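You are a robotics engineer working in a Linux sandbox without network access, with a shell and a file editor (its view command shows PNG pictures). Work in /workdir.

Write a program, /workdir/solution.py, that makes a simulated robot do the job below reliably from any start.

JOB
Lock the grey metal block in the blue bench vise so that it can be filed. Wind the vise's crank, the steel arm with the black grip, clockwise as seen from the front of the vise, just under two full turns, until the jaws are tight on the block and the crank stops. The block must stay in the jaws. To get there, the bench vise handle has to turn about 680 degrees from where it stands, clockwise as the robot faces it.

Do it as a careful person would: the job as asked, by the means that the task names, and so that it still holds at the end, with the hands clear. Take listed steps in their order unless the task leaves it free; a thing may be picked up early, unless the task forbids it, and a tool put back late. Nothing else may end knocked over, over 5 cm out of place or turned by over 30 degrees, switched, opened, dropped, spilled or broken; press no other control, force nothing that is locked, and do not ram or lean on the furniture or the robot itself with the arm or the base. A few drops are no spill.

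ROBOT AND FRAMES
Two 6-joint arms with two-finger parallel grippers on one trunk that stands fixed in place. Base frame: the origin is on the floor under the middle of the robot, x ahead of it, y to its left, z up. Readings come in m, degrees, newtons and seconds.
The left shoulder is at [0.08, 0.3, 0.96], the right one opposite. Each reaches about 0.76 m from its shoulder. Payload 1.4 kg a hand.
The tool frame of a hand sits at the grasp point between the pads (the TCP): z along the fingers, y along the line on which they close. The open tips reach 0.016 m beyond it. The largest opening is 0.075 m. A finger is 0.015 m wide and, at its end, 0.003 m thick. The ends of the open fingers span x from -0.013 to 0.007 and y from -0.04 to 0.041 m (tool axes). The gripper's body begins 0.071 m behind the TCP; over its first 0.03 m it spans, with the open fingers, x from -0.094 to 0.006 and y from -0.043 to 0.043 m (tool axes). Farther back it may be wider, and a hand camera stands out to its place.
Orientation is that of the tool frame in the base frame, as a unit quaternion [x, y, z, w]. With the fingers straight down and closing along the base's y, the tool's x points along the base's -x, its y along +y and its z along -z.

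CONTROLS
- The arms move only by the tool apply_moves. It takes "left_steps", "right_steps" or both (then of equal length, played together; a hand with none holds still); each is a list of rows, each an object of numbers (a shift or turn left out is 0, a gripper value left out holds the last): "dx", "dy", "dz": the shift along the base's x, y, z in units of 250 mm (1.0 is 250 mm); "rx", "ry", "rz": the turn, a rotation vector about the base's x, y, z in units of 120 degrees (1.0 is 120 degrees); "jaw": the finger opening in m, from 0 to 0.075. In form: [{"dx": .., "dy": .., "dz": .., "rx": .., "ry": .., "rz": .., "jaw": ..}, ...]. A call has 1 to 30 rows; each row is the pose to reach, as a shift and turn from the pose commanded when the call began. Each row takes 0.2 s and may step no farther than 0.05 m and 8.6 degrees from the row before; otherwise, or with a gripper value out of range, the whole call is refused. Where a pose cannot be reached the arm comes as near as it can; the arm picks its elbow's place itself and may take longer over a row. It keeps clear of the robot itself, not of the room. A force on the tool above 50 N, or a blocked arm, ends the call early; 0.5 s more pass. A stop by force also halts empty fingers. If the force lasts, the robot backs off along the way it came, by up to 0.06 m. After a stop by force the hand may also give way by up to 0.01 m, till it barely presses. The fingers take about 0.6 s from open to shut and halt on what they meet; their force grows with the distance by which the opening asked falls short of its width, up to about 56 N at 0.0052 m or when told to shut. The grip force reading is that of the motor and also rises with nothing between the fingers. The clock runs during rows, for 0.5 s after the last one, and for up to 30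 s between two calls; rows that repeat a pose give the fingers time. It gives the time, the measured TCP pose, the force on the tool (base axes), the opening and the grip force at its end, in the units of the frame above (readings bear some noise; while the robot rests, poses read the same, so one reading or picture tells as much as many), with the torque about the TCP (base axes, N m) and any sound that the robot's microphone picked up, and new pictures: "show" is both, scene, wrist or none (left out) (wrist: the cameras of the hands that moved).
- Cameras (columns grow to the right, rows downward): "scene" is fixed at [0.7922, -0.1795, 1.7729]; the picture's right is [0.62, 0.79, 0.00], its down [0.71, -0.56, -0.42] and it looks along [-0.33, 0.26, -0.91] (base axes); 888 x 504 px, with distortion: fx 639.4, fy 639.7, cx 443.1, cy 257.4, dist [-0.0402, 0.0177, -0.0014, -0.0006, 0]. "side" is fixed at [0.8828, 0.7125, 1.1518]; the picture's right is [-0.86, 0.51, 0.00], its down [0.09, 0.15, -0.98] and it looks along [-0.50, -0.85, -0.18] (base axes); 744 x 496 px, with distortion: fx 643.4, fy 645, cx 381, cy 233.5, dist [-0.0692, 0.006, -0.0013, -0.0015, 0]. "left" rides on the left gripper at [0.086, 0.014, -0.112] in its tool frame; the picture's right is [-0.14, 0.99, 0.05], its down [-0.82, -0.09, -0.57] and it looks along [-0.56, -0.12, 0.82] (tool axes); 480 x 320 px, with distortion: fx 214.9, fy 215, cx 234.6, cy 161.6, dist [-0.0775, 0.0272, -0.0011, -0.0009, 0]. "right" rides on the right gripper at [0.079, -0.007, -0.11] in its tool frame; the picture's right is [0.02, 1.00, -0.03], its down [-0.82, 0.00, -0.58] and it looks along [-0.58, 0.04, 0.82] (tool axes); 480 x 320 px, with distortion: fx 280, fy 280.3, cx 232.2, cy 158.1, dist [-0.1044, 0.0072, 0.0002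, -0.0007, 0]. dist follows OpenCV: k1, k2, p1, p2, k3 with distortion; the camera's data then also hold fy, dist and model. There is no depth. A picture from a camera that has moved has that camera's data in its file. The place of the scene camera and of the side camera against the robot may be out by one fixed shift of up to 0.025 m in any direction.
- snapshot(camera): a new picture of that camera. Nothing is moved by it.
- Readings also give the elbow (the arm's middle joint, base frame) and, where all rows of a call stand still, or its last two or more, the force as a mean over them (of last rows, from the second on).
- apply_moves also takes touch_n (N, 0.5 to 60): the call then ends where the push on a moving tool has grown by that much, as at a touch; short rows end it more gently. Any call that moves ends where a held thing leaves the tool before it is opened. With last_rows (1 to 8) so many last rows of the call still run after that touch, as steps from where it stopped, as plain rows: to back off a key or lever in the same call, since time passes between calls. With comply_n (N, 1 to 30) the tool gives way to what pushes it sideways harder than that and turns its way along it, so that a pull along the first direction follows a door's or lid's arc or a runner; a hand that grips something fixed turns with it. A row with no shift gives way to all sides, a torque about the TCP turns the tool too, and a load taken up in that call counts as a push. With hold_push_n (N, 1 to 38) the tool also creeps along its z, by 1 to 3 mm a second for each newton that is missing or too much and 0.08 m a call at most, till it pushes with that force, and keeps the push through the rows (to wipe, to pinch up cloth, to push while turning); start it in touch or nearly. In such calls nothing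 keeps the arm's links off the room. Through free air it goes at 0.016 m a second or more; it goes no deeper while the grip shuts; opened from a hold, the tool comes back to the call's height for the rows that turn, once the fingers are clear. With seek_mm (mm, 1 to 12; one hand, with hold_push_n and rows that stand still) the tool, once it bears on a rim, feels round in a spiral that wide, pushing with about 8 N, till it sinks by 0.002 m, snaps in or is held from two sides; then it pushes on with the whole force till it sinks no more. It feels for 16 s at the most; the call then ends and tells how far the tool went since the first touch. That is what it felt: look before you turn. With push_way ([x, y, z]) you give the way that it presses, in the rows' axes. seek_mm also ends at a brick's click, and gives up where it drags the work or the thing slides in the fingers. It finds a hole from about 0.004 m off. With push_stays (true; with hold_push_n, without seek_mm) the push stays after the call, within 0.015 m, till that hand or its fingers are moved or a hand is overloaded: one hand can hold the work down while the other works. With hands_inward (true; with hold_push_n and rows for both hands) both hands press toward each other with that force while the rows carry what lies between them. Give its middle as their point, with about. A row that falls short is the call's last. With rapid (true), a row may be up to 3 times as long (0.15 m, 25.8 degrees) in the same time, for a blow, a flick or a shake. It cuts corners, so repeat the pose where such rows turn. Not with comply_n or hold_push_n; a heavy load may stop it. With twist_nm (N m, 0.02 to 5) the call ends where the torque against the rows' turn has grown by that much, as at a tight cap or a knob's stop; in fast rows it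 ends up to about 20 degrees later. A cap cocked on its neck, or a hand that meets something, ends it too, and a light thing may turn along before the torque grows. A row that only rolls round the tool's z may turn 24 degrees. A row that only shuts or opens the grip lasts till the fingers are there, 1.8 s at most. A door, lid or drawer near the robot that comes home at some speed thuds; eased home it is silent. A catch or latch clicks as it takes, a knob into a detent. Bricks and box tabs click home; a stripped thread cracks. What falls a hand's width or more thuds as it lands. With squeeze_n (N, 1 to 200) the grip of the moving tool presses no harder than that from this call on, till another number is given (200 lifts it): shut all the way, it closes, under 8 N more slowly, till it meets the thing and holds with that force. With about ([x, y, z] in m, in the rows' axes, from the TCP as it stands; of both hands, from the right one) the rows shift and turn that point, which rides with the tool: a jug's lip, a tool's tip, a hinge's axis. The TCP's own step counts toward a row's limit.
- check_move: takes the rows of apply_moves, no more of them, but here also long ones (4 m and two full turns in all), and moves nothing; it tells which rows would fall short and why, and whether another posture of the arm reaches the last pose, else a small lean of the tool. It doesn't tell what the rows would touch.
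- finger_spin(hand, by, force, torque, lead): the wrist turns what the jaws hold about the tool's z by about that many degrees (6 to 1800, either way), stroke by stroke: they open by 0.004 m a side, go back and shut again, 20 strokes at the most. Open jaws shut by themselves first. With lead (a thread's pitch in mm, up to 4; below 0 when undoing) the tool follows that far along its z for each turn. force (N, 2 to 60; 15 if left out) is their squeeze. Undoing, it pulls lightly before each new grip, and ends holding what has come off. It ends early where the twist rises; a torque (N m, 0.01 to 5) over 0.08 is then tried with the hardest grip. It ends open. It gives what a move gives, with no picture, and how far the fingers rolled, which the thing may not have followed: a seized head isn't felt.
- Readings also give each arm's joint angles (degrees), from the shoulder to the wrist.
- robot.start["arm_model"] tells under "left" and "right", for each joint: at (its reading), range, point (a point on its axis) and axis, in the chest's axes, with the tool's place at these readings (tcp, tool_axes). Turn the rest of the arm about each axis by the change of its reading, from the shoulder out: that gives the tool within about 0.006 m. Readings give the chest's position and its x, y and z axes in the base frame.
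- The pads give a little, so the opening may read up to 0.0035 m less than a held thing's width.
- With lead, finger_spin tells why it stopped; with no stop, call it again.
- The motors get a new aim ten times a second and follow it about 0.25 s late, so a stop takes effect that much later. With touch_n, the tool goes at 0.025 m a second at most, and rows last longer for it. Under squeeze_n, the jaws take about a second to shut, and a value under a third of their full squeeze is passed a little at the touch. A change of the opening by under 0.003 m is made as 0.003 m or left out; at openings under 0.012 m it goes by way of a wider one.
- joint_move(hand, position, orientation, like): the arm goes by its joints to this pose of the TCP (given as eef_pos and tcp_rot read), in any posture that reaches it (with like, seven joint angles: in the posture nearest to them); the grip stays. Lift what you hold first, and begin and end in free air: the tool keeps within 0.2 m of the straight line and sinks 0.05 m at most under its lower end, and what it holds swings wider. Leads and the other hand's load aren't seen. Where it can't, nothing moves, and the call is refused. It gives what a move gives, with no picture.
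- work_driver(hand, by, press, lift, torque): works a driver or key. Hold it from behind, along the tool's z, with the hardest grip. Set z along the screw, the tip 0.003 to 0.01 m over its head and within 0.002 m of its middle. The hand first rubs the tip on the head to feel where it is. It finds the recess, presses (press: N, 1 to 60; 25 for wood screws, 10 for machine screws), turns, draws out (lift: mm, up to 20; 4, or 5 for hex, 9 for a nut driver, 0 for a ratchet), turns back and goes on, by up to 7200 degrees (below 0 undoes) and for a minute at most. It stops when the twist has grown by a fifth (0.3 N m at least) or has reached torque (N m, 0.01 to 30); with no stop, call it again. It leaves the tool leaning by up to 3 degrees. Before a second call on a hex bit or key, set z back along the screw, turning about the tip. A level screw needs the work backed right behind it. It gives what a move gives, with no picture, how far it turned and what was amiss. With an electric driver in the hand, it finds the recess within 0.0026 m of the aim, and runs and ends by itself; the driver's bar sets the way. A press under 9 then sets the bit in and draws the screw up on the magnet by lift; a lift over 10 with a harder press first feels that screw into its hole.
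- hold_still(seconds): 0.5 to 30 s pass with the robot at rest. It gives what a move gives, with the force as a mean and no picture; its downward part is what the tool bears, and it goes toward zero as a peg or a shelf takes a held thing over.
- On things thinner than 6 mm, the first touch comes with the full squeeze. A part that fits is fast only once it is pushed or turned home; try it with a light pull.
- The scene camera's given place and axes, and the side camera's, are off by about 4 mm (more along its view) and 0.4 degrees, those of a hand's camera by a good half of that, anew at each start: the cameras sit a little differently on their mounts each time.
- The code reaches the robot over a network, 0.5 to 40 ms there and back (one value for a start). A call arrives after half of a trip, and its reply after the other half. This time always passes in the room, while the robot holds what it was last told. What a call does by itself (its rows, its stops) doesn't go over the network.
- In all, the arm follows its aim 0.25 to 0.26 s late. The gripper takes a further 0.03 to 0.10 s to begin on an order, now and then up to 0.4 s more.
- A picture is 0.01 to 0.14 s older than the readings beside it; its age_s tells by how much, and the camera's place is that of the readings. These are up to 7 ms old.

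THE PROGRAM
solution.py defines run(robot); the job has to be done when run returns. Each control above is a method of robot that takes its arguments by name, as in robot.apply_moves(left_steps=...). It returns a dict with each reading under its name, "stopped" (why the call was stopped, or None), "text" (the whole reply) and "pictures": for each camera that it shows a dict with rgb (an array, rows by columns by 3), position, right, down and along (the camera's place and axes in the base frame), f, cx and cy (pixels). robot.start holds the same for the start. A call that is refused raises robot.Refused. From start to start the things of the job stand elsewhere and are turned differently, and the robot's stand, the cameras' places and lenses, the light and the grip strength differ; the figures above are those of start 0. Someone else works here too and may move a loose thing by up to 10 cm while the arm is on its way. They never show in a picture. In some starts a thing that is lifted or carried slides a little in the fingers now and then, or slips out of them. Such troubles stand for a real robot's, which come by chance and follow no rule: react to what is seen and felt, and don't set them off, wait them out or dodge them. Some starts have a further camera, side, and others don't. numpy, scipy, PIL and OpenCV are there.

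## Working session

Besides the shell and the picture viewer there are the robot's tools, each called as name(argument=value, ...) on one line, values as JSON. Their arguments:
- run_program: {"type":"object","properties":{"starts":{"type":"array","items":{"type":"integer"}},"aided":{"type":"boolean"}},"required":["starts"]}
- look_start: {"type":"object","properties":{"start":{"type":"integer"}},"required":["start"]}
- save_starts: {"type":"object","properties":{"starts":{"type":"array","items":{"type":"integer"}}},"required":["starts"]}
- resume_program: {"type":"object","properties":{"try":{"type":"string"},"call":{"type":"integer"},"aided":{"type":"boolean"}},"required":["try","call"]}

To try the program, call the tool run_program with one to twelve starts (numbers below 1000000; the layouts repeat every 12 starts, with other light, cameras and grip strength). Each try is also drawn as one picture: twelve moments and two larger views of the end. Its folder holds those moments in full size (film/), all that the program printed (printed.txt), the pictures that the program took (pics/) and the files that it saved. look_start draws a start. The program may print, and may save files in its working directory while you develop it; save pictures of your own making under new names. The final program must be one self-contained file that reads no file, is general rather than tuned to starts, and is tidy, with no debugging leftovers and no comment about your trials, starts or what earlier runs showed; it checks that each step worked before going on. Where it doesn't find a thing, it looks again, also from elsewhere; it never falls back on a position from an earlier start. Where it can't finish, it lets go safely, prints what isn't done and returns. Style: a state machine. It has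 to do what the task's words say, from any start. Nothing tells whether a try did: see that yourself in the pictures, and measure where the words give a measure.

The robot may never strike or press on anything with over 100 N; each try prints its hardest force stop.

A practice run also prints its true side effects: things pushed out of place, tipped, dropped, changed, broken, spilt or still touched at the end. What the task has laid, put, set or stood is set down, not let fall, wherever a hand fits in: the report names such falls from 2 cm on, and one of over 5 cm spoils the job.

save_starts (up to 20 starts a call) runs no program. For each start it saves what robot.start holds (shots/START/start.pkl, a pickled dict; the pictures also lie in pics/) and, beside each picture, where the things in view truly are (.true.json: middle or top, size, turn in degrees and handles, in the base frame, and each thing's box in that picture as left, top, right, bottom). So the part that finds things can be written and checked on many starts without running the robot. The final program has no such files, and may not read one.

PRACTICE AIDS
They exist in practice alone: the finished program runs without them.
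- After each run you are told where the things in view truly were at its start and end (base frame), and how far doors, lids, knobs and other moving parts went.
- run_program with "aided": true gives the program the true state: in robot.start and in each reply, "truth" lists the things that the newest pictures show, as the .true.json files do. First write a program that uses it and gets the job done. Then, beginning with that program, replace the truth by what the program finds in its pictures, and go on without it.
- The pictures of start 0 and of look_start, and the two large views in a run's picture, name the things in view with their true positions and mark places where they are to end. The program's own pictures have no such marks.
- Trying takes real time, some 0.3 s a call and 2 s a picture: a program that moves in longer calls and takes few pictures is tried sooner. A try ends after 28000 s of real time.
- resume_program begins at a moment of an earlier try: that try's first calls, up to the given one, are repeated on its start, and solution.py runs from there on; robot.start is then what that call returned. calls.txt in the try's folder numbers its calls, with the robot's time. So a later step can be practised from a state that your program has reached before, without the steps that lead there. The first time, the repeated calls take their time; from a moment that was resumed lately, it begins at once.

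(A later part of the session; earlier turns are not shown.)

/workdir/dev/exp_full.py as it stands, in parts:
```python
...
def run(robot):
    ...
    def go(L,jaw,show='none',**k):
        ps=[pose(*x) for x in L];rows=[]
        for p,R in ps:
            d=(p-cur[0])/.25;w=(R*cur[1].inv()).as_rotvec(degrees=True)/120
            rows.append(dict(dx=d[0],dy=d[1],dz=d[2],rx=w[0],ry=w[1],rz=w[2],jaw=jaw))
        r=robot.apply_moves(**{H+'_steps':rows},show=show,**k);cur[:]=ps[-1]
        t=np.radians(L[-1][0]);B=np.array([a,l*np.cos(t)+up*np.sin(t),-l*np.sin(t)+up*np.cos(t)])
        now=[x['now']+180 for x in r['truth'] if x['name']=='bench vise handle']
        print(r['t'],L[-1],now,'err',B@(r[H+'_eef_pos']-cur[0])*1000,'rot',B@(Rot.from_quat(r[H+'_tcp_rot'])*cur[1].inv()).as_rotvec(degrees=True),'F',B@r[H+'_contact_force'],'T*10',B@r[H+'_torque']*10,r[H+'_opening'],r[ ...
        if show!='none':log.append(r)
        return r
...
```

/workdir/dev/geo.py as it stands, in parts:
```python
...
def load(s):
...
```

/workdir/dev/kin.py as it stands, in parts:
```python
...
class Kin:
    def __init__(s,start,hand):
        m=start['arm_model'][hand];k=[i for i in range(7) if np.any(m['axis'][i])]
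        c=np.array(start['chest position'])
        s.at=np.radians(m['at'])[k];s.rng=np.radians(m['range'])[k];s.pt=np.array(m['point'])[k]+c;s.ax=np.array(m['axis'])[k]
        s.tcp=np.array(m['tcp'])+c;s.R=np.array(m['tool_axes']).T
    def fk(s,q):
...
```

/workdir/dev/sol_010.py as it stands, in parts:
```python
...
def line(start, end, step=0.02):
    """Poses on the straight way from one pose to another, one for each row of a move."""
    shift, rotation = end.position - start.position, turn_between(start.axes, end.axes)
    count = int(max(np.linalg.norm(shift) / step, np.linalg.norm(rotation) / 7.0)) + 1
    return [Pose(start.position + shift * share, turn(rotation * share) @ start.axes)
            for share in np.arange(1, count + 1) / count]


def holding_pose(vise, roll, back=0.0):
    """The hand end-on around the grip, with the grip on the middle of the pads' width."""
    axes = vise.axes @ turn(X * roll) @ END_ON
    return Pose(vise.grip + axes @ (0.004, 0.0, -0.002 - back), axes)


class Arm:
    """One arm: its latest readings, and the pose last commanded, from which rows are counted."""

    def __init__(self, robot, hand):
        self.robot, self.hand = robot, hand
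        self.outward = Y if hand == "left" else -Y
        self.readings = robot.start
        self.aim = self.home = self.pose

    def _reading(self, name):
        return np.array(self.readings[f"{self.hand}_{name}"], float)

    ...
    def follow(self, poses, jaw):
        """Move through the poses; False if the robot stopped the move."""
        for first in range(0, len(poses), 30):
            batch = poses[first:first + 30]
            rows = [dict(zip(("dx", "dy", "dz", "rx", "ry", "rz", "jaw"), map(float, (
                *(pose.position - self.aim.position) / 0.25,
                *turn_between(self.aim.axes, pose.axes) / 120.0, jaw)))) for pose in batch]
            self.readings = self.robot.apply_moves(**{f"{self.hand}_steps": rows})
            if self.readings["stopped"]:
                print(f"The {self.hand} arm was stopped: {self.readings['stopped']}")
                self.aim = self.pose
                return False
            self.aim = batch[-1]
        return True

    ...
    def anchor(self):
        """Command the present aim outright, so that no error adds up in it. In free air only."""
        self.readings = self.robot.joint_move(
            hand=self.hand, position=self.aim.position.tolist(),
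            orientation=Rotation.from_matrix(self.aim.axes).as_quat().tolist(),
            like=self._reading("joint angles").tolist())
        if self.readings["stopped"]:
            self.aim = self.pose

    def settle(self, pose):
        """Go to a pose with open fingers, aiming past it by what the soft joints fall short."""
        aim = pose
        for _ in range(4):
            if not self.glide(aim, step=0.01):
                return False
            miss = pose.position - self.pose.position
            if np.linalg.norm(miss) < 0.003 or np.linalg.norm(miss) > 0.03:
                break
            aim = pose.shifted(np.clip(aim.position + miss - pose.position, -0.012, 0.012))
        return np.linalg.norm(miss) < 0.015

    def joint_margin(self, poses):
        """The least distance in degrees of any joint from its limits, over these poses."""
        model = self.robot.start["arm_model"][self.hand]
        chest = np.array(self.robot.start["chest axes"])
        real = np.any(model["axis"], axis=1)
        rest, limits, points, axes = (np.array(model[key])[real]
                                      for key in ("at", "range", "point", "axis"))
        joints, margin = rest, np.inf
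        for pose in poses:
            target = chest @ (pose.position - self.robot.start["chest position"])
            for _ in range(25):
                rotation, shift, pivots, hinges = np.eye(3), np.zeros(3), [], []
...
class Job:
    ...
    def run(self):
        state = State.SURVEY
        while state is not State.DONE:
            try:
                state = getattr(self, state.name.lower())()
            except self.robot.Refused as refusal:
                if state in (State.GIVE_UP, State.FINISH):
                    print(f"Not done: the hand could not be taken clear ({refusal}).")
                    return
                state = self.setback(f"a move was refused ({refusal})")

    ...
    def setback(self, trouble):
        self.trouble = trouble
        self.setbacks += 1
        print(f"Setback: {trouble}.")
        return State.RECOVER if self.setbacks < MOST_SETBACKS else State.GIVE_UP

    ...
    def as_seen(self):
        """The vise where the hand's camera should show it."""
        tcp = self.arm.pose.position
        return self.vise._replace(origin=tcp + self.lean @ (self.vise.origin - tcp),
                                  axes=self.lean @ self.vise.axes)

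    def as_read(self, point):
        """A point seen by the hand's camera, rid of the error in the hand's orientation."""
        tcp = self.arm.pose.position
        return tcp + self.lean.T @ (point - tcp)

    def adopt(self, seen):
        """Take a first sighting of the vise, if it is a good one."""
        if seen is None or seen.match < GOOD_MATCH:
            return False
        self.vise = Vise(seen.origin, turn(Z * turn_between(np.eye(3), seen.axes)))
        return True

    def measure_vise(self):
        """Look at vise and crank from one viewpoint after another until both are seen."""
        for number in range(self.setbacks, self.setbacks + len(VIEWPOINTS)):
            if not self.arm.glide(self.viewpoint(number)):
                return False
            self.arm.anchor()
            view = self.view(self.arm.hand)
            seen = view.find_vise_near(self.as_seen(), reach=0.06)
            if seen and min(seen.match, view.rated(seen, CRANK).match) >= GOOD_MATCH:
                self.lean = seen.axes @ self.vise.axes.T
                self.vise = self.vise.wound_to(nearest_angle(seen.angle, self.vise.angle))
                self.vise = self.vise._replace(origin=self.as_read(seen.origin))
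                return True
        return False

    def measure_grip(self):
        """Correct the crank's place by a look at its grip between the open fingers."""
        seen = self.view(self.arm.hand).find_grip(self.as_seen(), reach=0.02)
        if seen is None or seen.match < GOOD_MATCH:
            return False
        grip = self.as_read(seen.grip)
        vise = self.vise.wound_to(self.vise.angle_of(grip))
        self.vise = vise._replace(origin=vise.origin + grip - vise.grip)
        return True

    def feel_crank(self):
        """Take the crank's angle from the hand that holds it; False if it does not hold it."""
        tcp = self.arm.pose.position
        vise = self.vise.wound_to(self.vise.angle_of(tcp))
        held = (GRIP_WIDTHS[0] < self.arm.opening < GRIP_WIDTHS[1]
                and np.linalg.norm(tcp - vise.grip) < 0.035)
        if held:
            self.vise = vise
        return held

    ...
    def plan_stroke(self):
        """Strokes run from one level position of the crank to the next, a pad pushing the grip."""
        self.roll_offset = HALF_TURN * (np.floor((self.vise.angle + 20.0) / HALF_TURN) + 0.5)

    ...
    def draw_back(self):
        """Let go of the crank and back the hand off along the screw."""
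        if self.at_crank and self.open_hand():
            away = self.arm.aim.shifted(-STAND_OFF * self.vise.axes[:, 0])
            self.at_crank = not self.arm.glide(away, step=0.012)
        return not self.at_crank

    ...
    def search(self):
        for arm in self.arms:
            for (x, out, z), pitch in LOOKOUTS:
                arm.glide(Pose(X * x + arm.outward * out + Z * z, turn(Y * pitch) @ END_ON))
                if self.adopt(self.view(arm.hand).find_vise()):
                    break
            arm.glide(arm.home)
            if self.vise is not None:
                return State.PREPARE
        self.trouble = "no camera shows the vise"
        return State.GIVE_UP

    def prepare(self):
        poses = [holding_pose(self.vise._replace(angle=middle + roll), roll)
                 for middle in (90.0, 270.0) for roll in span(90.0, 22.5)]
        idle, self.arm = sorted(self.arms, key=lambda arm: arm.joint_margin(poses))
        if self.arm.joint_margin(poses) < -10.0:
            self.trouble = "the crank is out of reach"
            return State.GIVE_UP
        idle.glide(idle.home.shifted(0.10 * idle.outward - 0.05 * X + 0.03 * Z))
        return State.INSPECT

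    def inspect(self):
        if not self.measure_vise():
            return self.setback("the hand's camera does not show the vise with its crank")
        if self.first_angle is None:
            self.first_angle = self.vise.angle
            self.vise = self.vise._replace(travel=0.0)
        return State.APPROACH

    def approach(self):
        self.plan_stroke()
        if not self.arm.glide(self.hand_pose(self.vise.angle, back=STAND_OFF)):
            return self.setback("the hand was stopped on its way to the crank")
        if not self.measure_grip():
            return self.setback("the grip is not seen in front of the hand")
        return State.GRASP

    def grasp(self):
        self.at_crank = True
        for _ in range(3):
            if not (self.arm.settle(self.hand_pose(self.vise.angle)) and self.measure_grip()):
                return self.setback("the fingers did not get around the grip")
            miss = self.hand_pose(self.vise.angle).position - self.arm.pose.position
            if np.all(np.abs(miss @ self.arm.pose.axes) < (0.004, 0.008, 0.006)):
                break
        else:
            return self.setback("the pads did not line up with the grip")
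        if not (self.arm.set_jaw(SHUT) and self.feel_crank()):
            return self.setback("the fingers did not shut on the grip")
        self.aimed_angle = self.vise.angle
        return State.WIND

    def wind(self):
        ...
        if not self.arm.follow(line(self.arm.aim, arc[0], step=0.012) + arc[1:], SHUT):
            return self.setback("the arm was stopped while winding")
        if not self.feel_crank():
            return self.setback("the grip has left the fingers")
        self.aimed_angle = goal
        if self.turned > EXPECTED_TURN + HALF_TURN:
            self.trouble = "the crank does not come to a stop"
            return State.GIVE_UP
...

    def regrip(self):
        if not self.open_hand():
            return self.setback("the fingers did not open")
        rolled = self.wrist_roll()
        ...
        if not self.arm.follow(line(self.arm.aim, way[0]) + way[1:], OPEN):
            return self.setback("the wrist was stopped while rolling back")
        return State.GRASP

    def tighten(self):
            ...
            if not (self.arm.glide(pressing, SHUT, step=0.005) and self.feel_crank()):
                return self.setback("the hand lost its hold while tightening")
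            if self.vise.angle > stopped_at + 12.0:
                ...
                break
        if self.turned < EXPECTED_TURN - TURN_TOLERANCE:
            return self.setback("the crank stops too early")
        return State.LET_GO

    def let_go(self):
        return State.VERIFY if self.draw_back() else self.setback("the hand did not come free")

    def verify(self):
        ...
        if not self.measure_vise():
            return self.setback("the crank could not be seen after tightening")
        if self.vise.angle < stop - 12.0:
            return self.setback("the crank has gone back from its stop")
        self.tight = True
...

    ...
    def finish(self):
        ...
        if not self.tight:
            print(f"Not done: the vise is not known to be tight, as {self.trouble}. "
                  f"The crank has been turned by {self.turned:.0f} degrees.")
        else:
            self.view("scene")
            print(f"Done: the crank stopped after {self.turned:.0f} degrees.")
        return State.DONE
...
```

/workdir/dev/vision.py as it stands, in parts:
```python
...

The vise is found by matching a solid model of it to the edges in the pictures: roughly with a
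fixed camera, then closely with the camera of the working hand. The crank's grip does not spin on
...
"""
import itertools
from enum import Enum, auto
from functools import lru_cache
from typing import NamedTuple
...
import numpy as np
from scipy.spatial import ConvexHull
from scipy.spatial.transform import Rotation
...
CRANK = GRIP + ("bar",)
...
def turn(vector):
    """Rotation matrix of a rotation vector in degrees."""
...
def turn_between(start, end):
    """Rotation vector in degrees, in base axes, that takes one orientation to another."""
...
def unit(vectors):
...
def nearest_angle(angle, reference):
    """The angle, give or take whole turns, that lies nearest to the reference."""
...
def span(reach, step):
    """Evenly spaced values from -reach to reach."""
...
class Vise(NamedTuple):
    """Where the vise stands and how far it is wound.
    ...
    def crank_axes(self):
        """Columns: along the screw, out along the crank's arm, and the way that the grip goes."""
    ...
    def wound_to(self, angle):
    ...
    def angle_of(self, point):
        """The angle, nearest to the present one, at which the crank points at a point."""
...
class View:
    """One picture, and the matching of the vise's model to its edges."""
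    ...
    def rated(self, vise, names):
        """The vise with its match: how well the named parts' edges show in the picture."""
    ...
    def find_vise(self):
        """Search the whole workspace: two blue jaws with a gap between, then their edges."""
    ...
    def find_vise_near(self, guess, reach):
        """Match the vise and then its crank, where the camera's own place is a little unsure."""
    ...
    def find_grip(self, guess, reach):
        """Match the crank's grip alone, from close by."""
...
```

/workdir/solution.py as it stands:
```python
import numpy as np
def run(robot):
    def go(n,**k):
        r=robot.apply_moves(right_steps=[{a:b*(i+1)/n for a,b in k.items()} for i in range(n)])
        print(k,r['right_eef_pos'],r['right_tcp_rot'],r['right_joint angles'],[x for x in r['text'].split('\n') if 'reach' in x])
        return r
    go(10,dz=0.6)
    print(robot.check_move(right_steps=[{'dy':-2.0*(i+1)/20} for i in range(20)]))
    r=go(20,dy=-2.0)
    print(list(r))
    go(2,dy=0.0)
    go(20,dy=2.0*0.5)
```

```bash
cd /workdir/dev; cp motion.py motion_old.py; python3 - <<'E'
s=open('vision.py').read()
s=s.replace("import itertools\n","import itertools\nimport re\n").replace("from scipy.spatial import ConvexHull","from scipy.optimize import least_squares\nfrom scipy.spatial import ConvexHull")
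open('vision.py','w').write(s)
E
cat > motion.py <<'E'


# ----------------------------------------------------------------------------------------- arms

OPEN, SHUT = 0.075, 0.0
END_ON = np.column_stack([-Z, Y, X])  # tool axes in the vise's frame, wrist not rolled
ROW_KEYS = ("dx", "dy", "dz", "rx", "ry", "rz", "jaw")
JOINT_STIFFNESS = np.array([80.0, 80.0, 80.0, 10.0, 10.0, 10.0])  # N m for each radian
LEAST_ROOM = np.array([3.0, 3.0, 10.0, 2.0, 10.0, 3.0])           # kept to the joints' limits
AMPLE_ROOM = np.array([20.0, 20.0, 55.0, 15.0, 30.0, 10.0])


class Pose(NamedTuple):
    position: np.ndarray
    axes: np.ndarray

    def shifted(self, shift):
        return Pose(self.position + shift, self.axes)


def line(start, end, step):
    """Poses on the straight way from one pose to another, one for each row of a move."""
    shift, rotation = end.position - start.position, turn_between(start.axes, end.axes)
    count = int(max(np.linalg.norm(shift) / step, np.linalg.norm(rotation) / 8.0)) + 1
    return [Pose(start.position + shift * share, turn(rotation * share) @ start.axes)
            for share in np.arange(1, count + 1) / count]


def polyline(poses, step):
    return [pose for ends in zip(poses, poses[1:]) for pose in line(*ends, step)]


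def holding_pose(vise, roll, back=0.0):
    """The hand end-on around the grip, with the grip on the middle of the pads' width."""
    axes = vise.axes @ turn(X * roll) @ END_ON
    return Pose(vise.grip + axes @ (0.004, 0.0, -0.002 - back), axes)


class Linkage:
    """How an arm's joints place its tool, by the robot's own model of that arm."""

    def __init__(self, start, hand):
        model = start["arm_model"][hand]
        chest, chest_axes = np.array(start["chest position"]), np.array(start["chest axes"])
        self.moving = np.any(model["axis"], axis=1)
        self.rest, self.limits, points, axes = (np.array(model[key])[self.moving]
                                                for key in ("at", "range", "point", "axis"))
        self.points, self.axes = chest + points @ chest_axes, unit(axes @ chest_axes)
        self.tool = Pose(chest + model["tcp"] @ chest_axes,
                         Rotation.from_matrix((model["tool_axes"] @ chest_axes).T).as_matrix())

    def place(self, joints):
        """The tool's pose, and its shift and turn (rows) for a radian of each joint (columns)."""
        rotation, shift, pivots, hinges = np.eye(3), np.zeros(3), [], []
        turns = turn(self.axes * (joints - self.rest)[:, None])
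        for point, axis, change in zip(self.points, self.axes, turns):
            pivots.append(rotation @ point + shift)
            hinges.append(rotation @ axis)
            rotation = rotation @ change
            shift = pivots[-1] - rotation @ point
        tcp = rotation @ self.tool.position + shift
        slopes = np.hstack([np.cross(hinges, tcp - np.array(pivots)), hinges]).T
        return Pose(tcp, rotation @ self.tool.axes), slopes

    def solve(self, poses, joints, room):
        """For each pose in turn, the joint angles that come nearest to it, and what is missing.

        The joints keep `room` to their limits; the tool leans rather than missing its place.
        """
        weights = np.repeat([1.0, 0.05], 3)
        low, high = self.limits[:, 0] + room, self.limits[:, 1] - room

        def miss(angles, wanted):
            pose, _ = self.place(angles)
            return weights * np.r_[pose.position - wanted.position,
                                   np.radians(turn_between(wanted.axes, pose.axes))]

        def slopes(angles, _):
            return np.radians(weights[:, None] * self.place(angles)[1])

        for wanted in poses:
            found = least_squares(miss, np.clip(joints, low, high), slopes, (low, high),
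                                  method="dogbox", max_nfev=30, gtol=1e-10, args=(wanted,))
            joints = found.x
            yield joints, np.linalg.norm(found.fun)


class Arm:
    """One arm: its latest readings, and the pose last commanded, from which rows are counted."""

    def __init__(self, robot, hand):
        self.robot, self.hand = robot, hand
        self.outward = Y if hand == "left" else -Y
        self.linkage = Linkage(robot.start, hand)
        self.readings = robot.start
        self.aim = self.home = self.pose

    def _reading(self, name):
        return np.array(self.readings[f"{self.hand}_{name}"], float)

    @property
    def pose(self):
        return Pose(self._reading("eef_pos"),
                    Rotation.from_quat(self._reading("tcp_rot")).as_matrix())

    @property
    def joints(self):
        return self._reading("joint angles")[self.linkage.moving]

    @property
    def force(self):
        return self._reading("contact_force")

    @property
    def opening(self):
        return float(self._reading("opening"))

    def shortfall(self, poses, room):
        """By how much the arm misses the hardest of these poses."""
        return max(missing for _, missing in self.linkage.solve(poses, self.joints, room))

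    def pressing(self, pose, force):
        """The pose to command for the soft joints to press with a force while at `pose`."""
        (joints, _), = self.linkage.solve([pose], self.joints, 0.0)
        torques = force @ self.linkage.place(joints)[1][:3]
        return self.linkage.place(joints + np.degrees(torques / JOINT_STIFFNESS))[0]

    def _play(self, poses, jaw):
        """Command the poses, a row each; False if the robot ended the move early."""
        for first in range(0, len(poses), 30):
            batch = poses[first:first + 30]
            rows = [dict(zip(ROW_KEYS, np.r_[(pose.position - self.aim.position) / 0.25,
                                             turn_between(self.aim.axes, pose.axes) / 120.0,
                                             jaw].tolist())) for pose in batch]
            self.readings = self.robot.apply_moves(**{f"{self.hand}_steps": rows})
            short = re.search(r"out of reach\D*(\d+)", self.readings["text"])
            if self.readings["stopped"] or short:
                print(f"The {self.hand} arm halted: {self.readings['stopped'] or 'out of reach'}.")
                self.aim = self.pose if self.readings["stopped"] else batch[int(short[1]) - 1]
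                return False
            self.aim = batch[-1]
        return True

    def follow(self, poses, jaw=OPEN, step=0.02):
        """Move through the poses, as near to them as the joints allow."""
        way = self.linkage.solve(polyline([self.aim, *poses], step), self.joints, LEAST_ROOM)
        reachable = [self.linkage.place(joints)[0] for joints, _ in way]
        return self._play(polyline([self.aim, *reachable], 2 * step), jaw)

    def set_jaw(self, jaw):
        return self._play([self.aim] * 3, jaw)

    def anchor(self):
        """Command the present aim outright, so that no error adds up in it. In free air only."""
        self.readings = self.robot.joint_move(
            hand=self.hand, position=self.aim.position.tolist(),
            orientation=Rotation.from_matrix(self.aim.axes).as_quat().tolist(),
            like=self._reading("joint angles").tolist())
        if self.readings["stopped"]:
            self.aim = self.pose

    def settle(self, pose):
        """Go to a pose with open fingers, aiming past it by what the soft joints fall short."""
        aim = pose
        for _ in range(4):
            if not self.follow([aim], step=0.01):
                return False
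            miss = pose.position - self.pose.position
            if np.linalg.norm(miss) < 0.003 or np.linalg.norm(miss) > 0.03:
                break
            aim = pose.shifted(np.clip(aim.position + miss - pose.position, -0.012, 0.012))
        return np.linalg.norm(miss) < 0.015


# -------------------------------------------------------------------------------- state machine

EXPECTED_TURN = 680.0
TURN_TOLERANCE = 60.0
HALF_TURN = 180.0
LONG_STRIDE, SHORT_STRIDE = 30.0, 15.0  # how far one move aims ahead of the crank
TIGHT_FORCE = 18.0                      # newtons on the grip, along its way
MOST_FORCE = 32.0
FORCE_STEP = 4.0
STAND_OFF = 0.07
GRIP_WIDTHS = (0.016, 0.036)
GOOD_MATCH = 0.45
MOST_SETBACKS = 6

# Place in the vise's frame and downward pitch of the hand, for its camera to see the whole vise.
VIEWPOINTS = (((-0.21, 0.0, 0.11), 48.0), ((-0.17, 0.03, 0.15), 62.0), ((-0.20, 0.03, 0.07), 38.0))
# The same in the base frame, y counted outward, for when the fixed cameras do not show the vise.
LOOKOUTS = (((0.38, 0.12, 1.14), 68.0), ((0.36, 0.0, 1.08), 58.0))


class State(Enum):
    SURVEY = auto()     # find the vise with the fixed cameras
    SEARCH = auto()     # failing that, look for it with the hands' cameras
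    PREPARE = auto()    # choose the hand, take the other one out of the way
    INSPECT = auto()    # measure vise and crank with the hand's camera
    APPROACH = auto()   # bring the open hand in front of the grip
    GRASP = auto()      # line the fingers up with the grip and shut them
    WIND = auto()       # turn the crank by one stride
    REGRIP = auto()     # open, and roll the wrist back for the next stroke
    TIGHTEN = auto()    # press on a crank that has stopped
    LET_GO = auto()     # ease off, open and draw back
    VERIFY = auto()     # see that the crank has stayed at its stop
    RECOVER = auto()    # after a setback: let go, and look anew
    GIVE_UP = auto()
    FINISH = auto()     # clear the hands, look at the block, report
    DONE = auto()


class Job:
    def __init__(self, robot):
        self.robot = robot
        self.arms = [Arm(robot, "right"), Arm(robot, "left")]
        self.arm = self.arms[0]
        self.overview = None      # the fixed camera that found the vise, and what it saw
        self.vise = None          # the vise, level, at its place by the working arm's readings
        self.lean = np.eye(3)     # takes the hand's true orientation to the one that is read
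        self.first_angle = None
        self.aimed_angle = 0.0
        self.roll_offset = 0.0    # the crank's angle at which the wrist is not rolled
        self.effort = 0.0         # the force asked of the arm along the grip's way
        self.at_crank = False
        self.touched = False      # whether the crank has been held since its angle was seen
        self.tight = False
        self.setbacks = 0
        self.trouble = None

    def run(self):
        state = State.SURVEY
        while state is not State.DONE:
            try:
                state = getattr(self, state.name.lower())()
            except self.robot.Refused as refusal:
                if state in (State.GIVE_UP, State.FINISH):
                    print(f"Not done: the hand could not be taken clear ({refusal}).")
                    return
                state = self.setback(f"a move was refused ({refusal})")

    # -- helpers

    @property
    def turned(self):
        return 0.0 if self.first_angle is None else self.vise.angle - self.first_angle

    def setback(self, trouble):
        self.trouble = trouble
        self.setbacks += 1
        print(f"Setback: {trouble}.")
        return State.RECOVER if self.setbacks < MOST_SETBACKS else State.GIVE_UP

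    def view(self, camera):
        return View(self.robot.snapshot(camera=camera)["pictures"][camera])

    def hand_pose(self, angle, roll=None, back=0.0, effort=0.0):
        """The pose to command for the crank at this angle, pressing it onward with `effort`."""
        vise = self.vise.wound_to(angle)
        pose = holding_pose(vise, angle - self.roll_offset if roll is None else roll, back)
        pose = Pose(pose.position, self.lean @ pose.axes)
        return self.arm.pressing(pose, effort * vise.crank_axes[:, 2]) if effort else pose

    def viewpoint(self, number=0):
        place, pitch = VIEWPOINTS[number % len(VIEWPOINTS)]
        return Pose(self.vise.origin + self.vise.axes @ place,
                    self.vise.axes @ turn(Y * pitch) @ END_ON)

    def as_seen(self):
        """The vise where the hand's camera should show it."""
        tcp = self.arm.pose.position
        return self.vise._replace(origin=tcp + self.lean @ (self.vise.origin - tcp),
                                  axes=self.lean @ self.vise.axes)

    def as_read(self, point):
        """A point seen by the hand's camera, rid of the error in the hand's orientation."""
        tcp = self.arm.pose.position
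        return tcp + self.lean.T @ (point - tcp)

    def adopt(self, seen):
        """Take a first sighting of the vise, if it is a good one."""
        if seen is None or seen.match < GOOD_MATCH:
            return False
        self.vise = Vise(seen.origin, turn(Z * turn_between(np.eye(3), seen.axes)))
        return True

    def measure_vise(self):
        """Look at vise and crank from one viewpoint after another until both are seen."""
        for number in range(self.setbacks, self.setbacks + len(VIEWPOINTS)):
            if not self.arm.follow([self.viewpoint(number)]):
                continue
            self.arm.anchor()
            view = self.view(self.arm.hand)
            seen = view.find_vise_near(self.as_seen(), reach=0.06)
            if seen and min(seen.match, view.rated(seen, CRANK).match) >= GOOD_MATCH:
                self.lean = seen.axes @ self.vise.axes.T
                self.vise = self.vise.wound_to(nearest_angle(seen.angle, self.vise.angle))
                self.vise = self.vise._replace(origin=self.as_read(seen.origin))
                self.touched = False
                return True
        return False

    def measure_grip(self, reach):
        """Correct the crank's place by a look at its grip between the open fingers."""
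        seen = self.view(self.arm.hand).find_grip(self.as_seen(), reach)
        if seen is None or seen.match < GOOD_MATCH:
            return False
        grip = self.as_read(seen.grip)
        vise = self.vise.wound_to(self.vise.angle_of(grip)) if self.touched else self.vise
        self.vise = vise._replace(origin=vise.origin + grip - vise.grip)
        return True

    def feel_crank(self):
        """Take the crank's angle from the hand that holds it; False if it does not hold it."""
        tcp = self.arm.pose.position
        vise = self.vise.wound_to(self.vise.angle_of(tcp))
        held = (GRIP_WIDTHS[0] < self.arm.opening < GRIP_WIDTHS[1]
                and np.linalg.norm(tcp - vise.grip) < 0.035)
        if held:
            self.vise = vise
        return held

    def wrist_roll(self):
        return turn_between(END_ON, (self.lean @ self.vise.axes).T @ self.arm.pose.axes)[0]

    def plan_stroke(self):
        """Strokes run from one level position of the crank to the next, a pad pushing the grip."""
        self.roll_offset = HALF_TURN * (np.floor((self.vise.angle + 20.0) / HALF_TURN) + 0.5)

    def press(self, effort):
        """Lean on the crank where it stands, in the way of winding."""
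        self.aimed_angle = self.vise.angle + 3.0
        pose = self.hand_pose(self.aimed_angle, self.wrist_roll() + 3.0, effort=effort)
        return self.arm.follow([pose], SHUT, step=0.012)

    def open_hand(self):
        """Open while still leaning a little onward, so that the crank never goes back."""
        if self.feel_crank():
            self.press(0.5)
        self.arm.set_jaw(OPEN)
        return self.arm.opening > OPEN - 0.01

    def draw_back(self):
        """Let go of the crank and back the hand off along the screw."""
        if self.at_crank and self.open_hand():
            away = self.arm.aim.shifted(-STAND_OFF * self.vise.axes[:, 0])
            self.at_crank = not self.arm.follow([away], step=0.012)
        return not self.at_crank

    # -- states

    def survey(self):
        for camera in ("scene", "side"):
            if camera in self.robot.start["pictures"]:
                seen = View(self.robot.start["pictures"][camera]).find_vise()
                if self.adopt(seen):
                    self.overview = camera, seen
                    return State.PREPARE
        return State.SEARCH

    def search(self):
        for arm in self.arms:
            for (x, out, z), pitch in LOOKOUTS:
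                arm.follow([Pose(X * x + arm.outward * out + Z * z, turn(Y * pitch) @ END_ON)])
                if self.adopt(self.view(arm.hand).find_vise()):
                    break
            arm.follow([arm.home])
            if self.vise is not None:
                return State.PREPARE
        self.trouble = "no camera shows the vise"
        return State.GIVE_UP

    def prepare(self):
        poses = [holding_pose(self.vise._replace(angle=middle + roll), roll)
                 for middle, rolls in ((90.0, span(90.0, 22.5)), (270.0, -span(90.0, 22.5)))
                 for roll in rolls]
        self.arm, idle = sorted(self.arms,
                                key=lambda arm: round(arm.shortfall(poses, AMPLE_ROOM), 3))
        if self.arm.shortfall(poses, LEAST_ROOM) > 0.015:
            self.trouble = "the crank is out of reach"
            return State.GIVE_UP
        idle.follow([idle.home.shifted(0.10 * idle.outward - 0.05 * X + 0.03 * Z)])
        return State.INSPECT

    def inspect(self):
        if not self.measure_vise():
            return self.setback("the hand's camera does not show the vise with its crank")
        if self.first_angle is None:
            self.first_angle = self.vise.angle
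            self.vise = self.vise._replace(travel=0.0)
        return State.APPROACH

    def approach(self):
        self.plan_stroke()
        if not self.arm.follow([self.hand_pose(self.vise.angle, back=STAND_OFF)]):
            return self.setback("the hand was stopped on its way to the crank")
        if not self.measure_grip(reach=0.03):
            return self.setback("the grip is not seen in front of the hand")
        return State.GRASP

    def grasp(self):
        self.at_crank = True
        for _ in range(4):
            if not (self.arm.settle(self.hand_pose(self.vise.angle))
                    and self.measure_grip(reach=0.02)):
                return self.setback("the fingers did not get around the grip")
            miss = self.hand_pose(self.vise.angle).position - self.arm.pose.position
            if np.all(np.abs(miss @ self.arm.pose.axes) < (0.004, 0.008, 0.006)):
                break
        else:
            return self.setback("the pads did not line up with the grip")
        self.touched = True
        if not (self.arm.set_jaw(SHUT) and self.feel_crank()):
            return self.setback("the fingers did not shut on the grip")
        self.aimed_angle = self.vise.angle
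        return State.WIND

    def wind(self):
        before, stroke_end = self.vise.angle, self.roll_offset + HALF_TURN / 2
        if before > stroke_end - 7.0:
            return State.REGRIP
        if self.turned > EXPECTED_TURN + HALF_TURN:
            self.trouble = "the crank does not come to a stop"
            return State.GIVE_UP
        near_stop = self.turned > EXPECTED_TURN - 1.5 * LONG_STRIDE
        goal = min(before + (SHORT_STRIDE if near_stop else LONG_STRIDE), stroke_end + 6.0)
        angles = np.linspace(self.aimed_angle, goal, int(abs(goal - self.aimed_angle) / 6.0) + 2)
        arc = [self.hand_pose(angle, effort=self.effort) for angle in angles[1:]]
        if not self.arm.follow(arc, SHUT, step=0.015):
            return self.setback("the arm was stopped while winding")
        if not self.feel_crank():
            return self.setback("the grip has left the fingers")
        self.aimed_angle = goal
        if self.vise.angle < before + 3.0:
            return State.TIGHTEN
        lag = goal - self.vise.angle
        self.effort = np.clip(self.effort + 0.2 * (lag - 8.0), 0.0, MOST_FORCE)
        return State.WIND

    def regrip(self):
        if not self.open_hand():
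            return self.setback("the fingers did not open")
        rolled = self.wrist_roll()
        self.plan_stroke()
        rolls = np.linspace(rolled, self.vise.angle - self.roll_offset, 26)
        backs = 0.012 * np.sin(np.linspace(0.0, np.pi, len(rolls)))  # a finger passes the bar
        if not self.arm.follow([self.hand_pose(self.vise.angle, roll, back)
                                for roll, back in zip(rolls, backs)]):
            return self.setback("the wrist was stopped while rolling back")
        return State.GRASP

    def tighten(self):
        stopped_at = self.vise.angle
        for effort in np.arange(self.effort + 2 * FORCE_STEP, MOST_FORCE, FORCE_STEP):
            if not (self.press(effort) and self.feel_crank()):
                return self.setback("the hand lost its hold while tightening")
            if self.vise.angle > stopped_at + 12.0:
                self.effort = effort - FORCE_STEP
                return State.WIND
            if -self.arm.force @ self.vise.crank_axes[:, 2] > TIGHT_FORCE:
                break
        if self.turned < EXPECTED_TURN - TURN_TOLERANCE:
            return self.setback("the crank stops too early")
        return State.LET_GO

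    def let_go(self):
        return State.VERIFY if self.draw_back() else self.setback("the hand did not come free")

    def verify(self):
        stop = self.vise.angle
        if not self.measure_vise():
            return self.setback("the crank could not be seen after tightening")
        if self.vise.angle < stop - 12.0:
            return self.setback("the crank has gone back from its stop")
        self.tight = True
        return State.FINISH

    def recover(self):
        self.effort = 0.0
        return State.INSPECT if self.draw_back() else self.setback("the hand did not come free")

    def give_up(self):
        self.draw_back()
        return State.FINISH

    def finish(self):
        if not self.at_crank:
            if self.first_angle is not None:
                self.arm.follow([self.viewpoint()])
            self.arm.follow([self.arm.home])
        if not self.tight:
            print(f"Not done: the vise is not known to be tight, as {self.trouble}. "
                  f"The crank has been turned by {self.turned:.0f} degrees.")
        else:
            self.view("scene")
            print(f"Done: the crank stopped after {self.turned:.0f} degrees.")
        return State.DONE


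def run(robot):
    Job(robot).run()
E
cat > debug.py <<'E'


import pickle as _pk
np.set_printoptions(suppress=True,precision=1,linewidth=220)
_LOG=[];_OUT=[]
_print=print
def _p(*a): _OUT.append(' '.join(map(str,a)))
def print(*a): _p(*a);_print(*a)
def _wrapview(name):
    f=getattr(View,name)
    def g(self,*a,**k):
        r=f(self,*a,**k)
        _LOG.append(dict(kind=name,pic=self.picture,guess=tuple(a[0]) if a and isinstance(a[0],Vise) else None,res=r and tuple(r),tcp=tuple(_J.arm.pose),truth=_R.truth,hand=_J.arm.hand))
        if r is None: _p('   ',name,None)
        elif a and isinstance(a[0],Vise):
            p=_J.arm.pose
            _p('   ',name,'match %.2f crank %.2f'%(r.match,self.rated(r,CRANK).match),'dgrip',(r.grip-a[0].grip)*1000,'drot',turn_between(a[0].axes,r.axes),'ang %.1f'%r.angle,'in tool',(r.grip-p.position)@p.axes*1000)
        else: _p('   ',name,r.origin*1000,'%.2f'%r.match)
        return r
    setattr(View,name,g)
for _n in('find_vise','find_vise_near','find_grip'):_wrapview(_n)
class _Spy:
    def __init__(s,r): s.r=r;s.start=r.start;s.Refused=r.Refused;s.truth=r.start.get('truth');s.t=0
    def __getattr__(s,n):
        def f(**k):
            r=getattr(s.r,n)(**k);s.truth=r.get('truth',s.truth);s.t=r.get('t',s.t)
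            x=[x for x in r['text'].split('\n') if not x.startswith(('left_','right_','left joints','right joints','chest','t:','taken','stops so'))]
            if x:print('    !!',n,x)
            if n=='snapshot' and k['camera'] in('scene','side'):_LOG.append(dict(kind='fixed',picture=r['pictures'][k['camera']],truth=s.truth))
            return r
        return f
def _wrapstate(name):
    f=getattr(Job,name)
    def g(self,*args):
        n=f(self,*args)
        now=[round(t['now']+180,1) for t in (_R.truth or []) if t['name']=='bench vise handle']
        if self.vise is not None:
            B=self.vise.crank_axes;a=self.arm
            _LOG.append(dict(kind='state',name=name,now=now,ang=self.vise.angle,B=B,aim=tuple(a.aim),pose=tuple(a.pose),F=a.force,T=a._reading('torque'),q=a.joints,hand=a.hand,op=a.opening))
            _p('%5.1f %-9s %s ang %.1f'%(_R.t,name+''.join('%.0f'%x for x in args),a.hand[0],self.vise.angle),now,'err',(a.pose.position-a.aim.position)@B*1000,'rot',turn_between(a.aim.axes,a.pose.axes)@B,'F',a.force@B,'op %.1f eff %.1f'%(a.opening*1000,self.effort),'tilt',np.degrees(np.cross(self.lean@self.vise.axes[:,0],a.pose.axes[:,2]))@B[:,1:],'O',self.vise.origin*1000 if name not in('wind','press') else a._reading('joint angles')[3:])
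        return n
    setattr(Job,name,g)
for _s in State:
    if _s.name not in('DONE',):_wrapstate(_s.name.lower())
_wrapstate('press');_wrapstate('open_hand')
def _main(): _J.run()
def run(robot):
    global _J,_R
    _R=_Spy(robot);_J=Job(_R)
    _LOG.append(dict(kind='start',start={k:v for k,v in robot.start.items() if k!='pictures'}))
    try:_main()
    finally:_pk.dump(_LOG,open('log.pkl','wb'));open('log.txt','w').write('\n'.join(_OUT)+'\n')
E
cat > mk.sh <<'E'
cd /workdir/dev; cat vision.py motion.py > sol.py; cat sol.py debug.py "$@" > ../solution.py
E
sh mk.sh; cat > t2.py <<'E'
from sol import *
from geo import load
import time
class R: pass
for s in range(12):
    d,(P,yaw,_)=load(s);r=R();r.start=d
    v=Vise(P,turn(Z*np.degrees(yaw)))
    poses = [holding_pose(v._replace(angle=middle + roll), roll) for middle, rolls in ((90.0, span(90.0, 22.5)), (270.0, -span(90.0, 22.5))) for roll in rolls]
    t=time.time()
    print(s,P,'%.1f'%np.degrees(yaw),[(h,'%.4f %.4f'%(Arm(r,h).shortfall(poses,AMPLE_ROOM),Arm(r,h).shortfall(poses,LEAST_ROOM))) for h in('right','left')],'%.2f'%(time.time()-t))
E
python3 t2.py
```

```text
0 [0.645 0.035 0.948] 0.8 [('right', '0.0015 0.0000'), ('left', '0.0171 0.0000')] 0.10
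1 [ 0.59  -0.129  0.958] -6.9 [('right', '0.0350 0.0004'), ('left', '0.0079 0.0000')] 0.14
2 [ 0.646 -0.01   0.948] -4.0 [('right', '0.0104 0.0000'), ('left', '0.0061 0.0000')] 0.10
3 [ 0.642 -0.126  0.958] -6.2 [('right', '0.0258 0.0000'), ('left', '0.0178 0.0287')] 0.18
4 [ 0.598 -0.004  0.959] 3.7 [('right', '0.0239 0.0000'), ('left', '0.0198 0.0000')] 0.15
5 [ 0.648 -0.045  0.945] -6.2 [('right', '0.0163 0.0000'), ('left', '0.0000 0.0000')] 0.10
6 [0.639 0.005 0.955] -1.1 [('right', '0.0111 0.0000'), ('left', '0.0138 0.0000')] 0.11
7 [ 0.607 -0.058  0.959] -0.3 [('right', '0.0276 0.0000'), ('left', '0.0092 0.0000')] 0.14
8 [ 0.658 -0.079  0.946] -4.0 [('right', '0.0189 0.0000'), ('left', '0.0107 0.0000')] 0.11
9 [ 0.675 -0.041  0.954] -6.2 [('right', '0.0032 0.0000'), ('left', '0.0011 0.0000')] 0.10
10 [ 0.646 -0.109  0.946] -5.1 [('right', '0.0248 0.0000'), ('left', '0.0152 0.0032')] 0.16
11 [ 0.662 -0.031  0.956] -5.9 [('right', '0.0079 0.0000'), ('left', '0.0000 0.0000')] 0.10
```

```bash
cd /workdir/dev; sed -i 's/AMPLE_ROOM = np.array(\[20.0, 20.0, 55.0, 15.0, 30.0, 10.0\])/AMPLE_ROOM = np.array([20.0, 20.0, 70.0, 4.0, 30.0, 10.0])/' motion.py; sh mk.sh; python3 t2.py
```

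```text
0 [0.645 0.035 0.948] 0.8 [('right', '0.0219 0.0000'), ('left', '0.0304 0.0000')] 0.15
1 [ 0.59  -0.129  0.958] -6.9 [('right', '0.0451 0.0004'), ('left', '0.0179 0.0000')] 0.15
2 [ 0.646 -0.01   0.948] -4.0 [('right', '0.0259 0.0000'), ('left', '0.0262 0.0000')] 0.15
3 [ 0.642 -0.126  0.958] -6.2 [('right', '0.0980 0.0000'), ('left', '0.0304 0.0287')] 0.22
4 [ 0.598 -0.004  0.959] 3.7 [('right', '0.0350 0.0000'), ('left', '0.0319 0.0000')] 0.18
5 [ 0.648 -0.045  0.945] -6.2 [('right', '0.0293 0.0000'), ('left', '0.0215 0.0000')] 0.13
6 [0.639 0.005 0.955] -1.1 [('right', '0.0260 0.0000'), ('left', '0.0281 0.0000')] 0.14
7 [ 0.607 -0.058  0.959] -0.3 [('right', '0.0381 0.0000'), ('left', '0.0241 0.0000')] 0.15
8 [ 0.658 -0.079  0.946] -4.0 [('right', '0.0318 0.0000'), ('left', '0.0217 0.0000')] 0.16
9 [ 0.675 -0.041  0.954] -6.2 [('right', '0.0231 0.0000'), ('left', '0.0133 0.0000')] 0.13
10 [ 0.646 -0.109  0.946] -5.1 [('right', '0.0362 0.0000'), ('left', '0.0270 0.0032')] 0.22
11 [ 0.662 -0.031  0.956] -5.9 [('right', '0.0244 0.0000'), ('left', '0.0192 0.0000')] 0.14
```

run_program(starts=[1,3,4], aided=true)

```text
start 1: the program ran to its end; ended at 118 s after 78 calls; force stops 0; side effects: none; picture: runs/012_start1/film.png
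truly, at the start (base frame, m): bench vise handle middle [0.555, -0.088, 0.958], turned to -180.0 degrees (shut -4620.0, open 2880.0); aluminium block middle [0.685, -0.14, 1.008], turned -97.0 degrees; bench vise jaw middle [0.673, -0.139, 0.977], slid to -0.003 (shut -0.077, open 0.048)
truly, at the end (base frame, m): bench vise handle middle [0.565, -0.097, 0.935], turned to 500.7 degrees (shut -4620.0, open 2880.0); aluminium block middle [0.688, -0.14, 1.008], turned -97.0 degrees; bench vise jaw middle [0.684, -0.14, 0.977], slid to 0.0083 (shut -0.077, open 0.048)
truly, parts that move: bench vise handle turns from -4620 (shut) to 2880 (open) degrees: -180 at the start, -180 to 500.7 on the way, 500.7 at the end; bench vise jaw slides from -77 (shut) to 48 (open) mm: -3 at the start, -3 to 8.3 on the way, 8.3 at the end; machine bench spark plug drawer slides from 0 (shut) to 368 (open) mm: 0 at the start, 0 to 0 on the way, 0 at the end; machine bench socket drawer slides from 0 (shut) to 368 (open) mm: 0 at the start, 0 to 0 on the way, 0 at the end
    !! apply_moves ["left hand out of reach, approached as far as the arm can: row 1 (row 1: the arm can't take that pose from this posture; short by 0.0 m and 3.0 degrees)"]
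The left arm halted: out of reach.
Done: the crank stopped after 682 degrees.

start 3: the program ran to its end; ended at 2 s after 1 calls; force stops 0; side effects: none; picture: runs/012_start3/film.png
truly, at the start (base frame, m): bench vise handle middle [0.606, -0.085, 0.958], turned to -180.0 degrees (shut -4620.0, open 2880.0); aluminium block middle [0.736, -0.136, 1.008], turned -96.0 degrees; bench vise jaw middle [0.724, -0.135, 0.976], slid to -0.003 (shut -0.077, open 0.048)
truly, at the end (base frame, m): bench vise handle middle [0.606, -0.085, 0.958], turned to -180.0 degrees (shut -4620.0, open 2880.0); aluminium block middle [0.736, -0.136, 1.008], turned -96.0 degrees; bench vise jaw middle [0.724, -0.135, 0.976], slid to -0.003 (shut -0.077, open 0.048)
truly, parts that move: bench vise handle turns from -4620 (shut) to 2880 (open) degrees: -180 at the start, -180 to -180 on the way, -180 at the end; bench vise jaw slides from -77 (shut) to 48 (open) mm: -3 at the start, -3 to -3 on the way, -3 at the end
Not done: the vise is not known to be tight, as the crank is out of reach. The crank has been turned by 0 degrees.

start 4: the program ran to its end; ended at 114 s after 75 calls; force stops 0; side effects: none; picture: runs/012_start4/film.png
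truly, at the start (base frame, m): bench vise handle middle [0.556, 0.03, 0.959], turned to -180.0 degrees (shut -4620.0, open 2880.0); aluminium block middle [0.693, 0.002, 1.009], turned -86.0 degrees; bench vise jaw middle [0.681, 0.001, 0.977], slid to -0.003 (shut -0.077, open 0.048)
truly, at the end (base frame, m): bench vise handle middle [0.567, 0.022, 0.935], turned to 500.0 degrees (shut -4620.0, open 2880.0); aluminium block middle [0.696, 0.002, 1.009], turned -86.0 degrees; bench vise jaw middle [0.692, 0.002, 0.977], slid to 0.0083 (shut -0.077, open 0.048)
truly, parts that move: bench vise handle turns from -4620 (shut) to 2880 (open) degrees: -180 at the start, -180.5 to 500 on the way, 500 at the end; bench vise jaw slides from -77 (shut) to 48 (open) mm: -3 at the start, -3 to 8.3 on the way, 8.3 at the end; machine bench spark plug drawer slides from 0 (shut) to 368 (open) mm: 0 at the start, 0 to 0 on the way, 0 at the end; machine bench socket drawer slides from 0 (shut) to 368 (open) mm: 0 at the start, 0 to 0 on the way, 0 at the end
Done: the crank stopped after 680 degrees.
```

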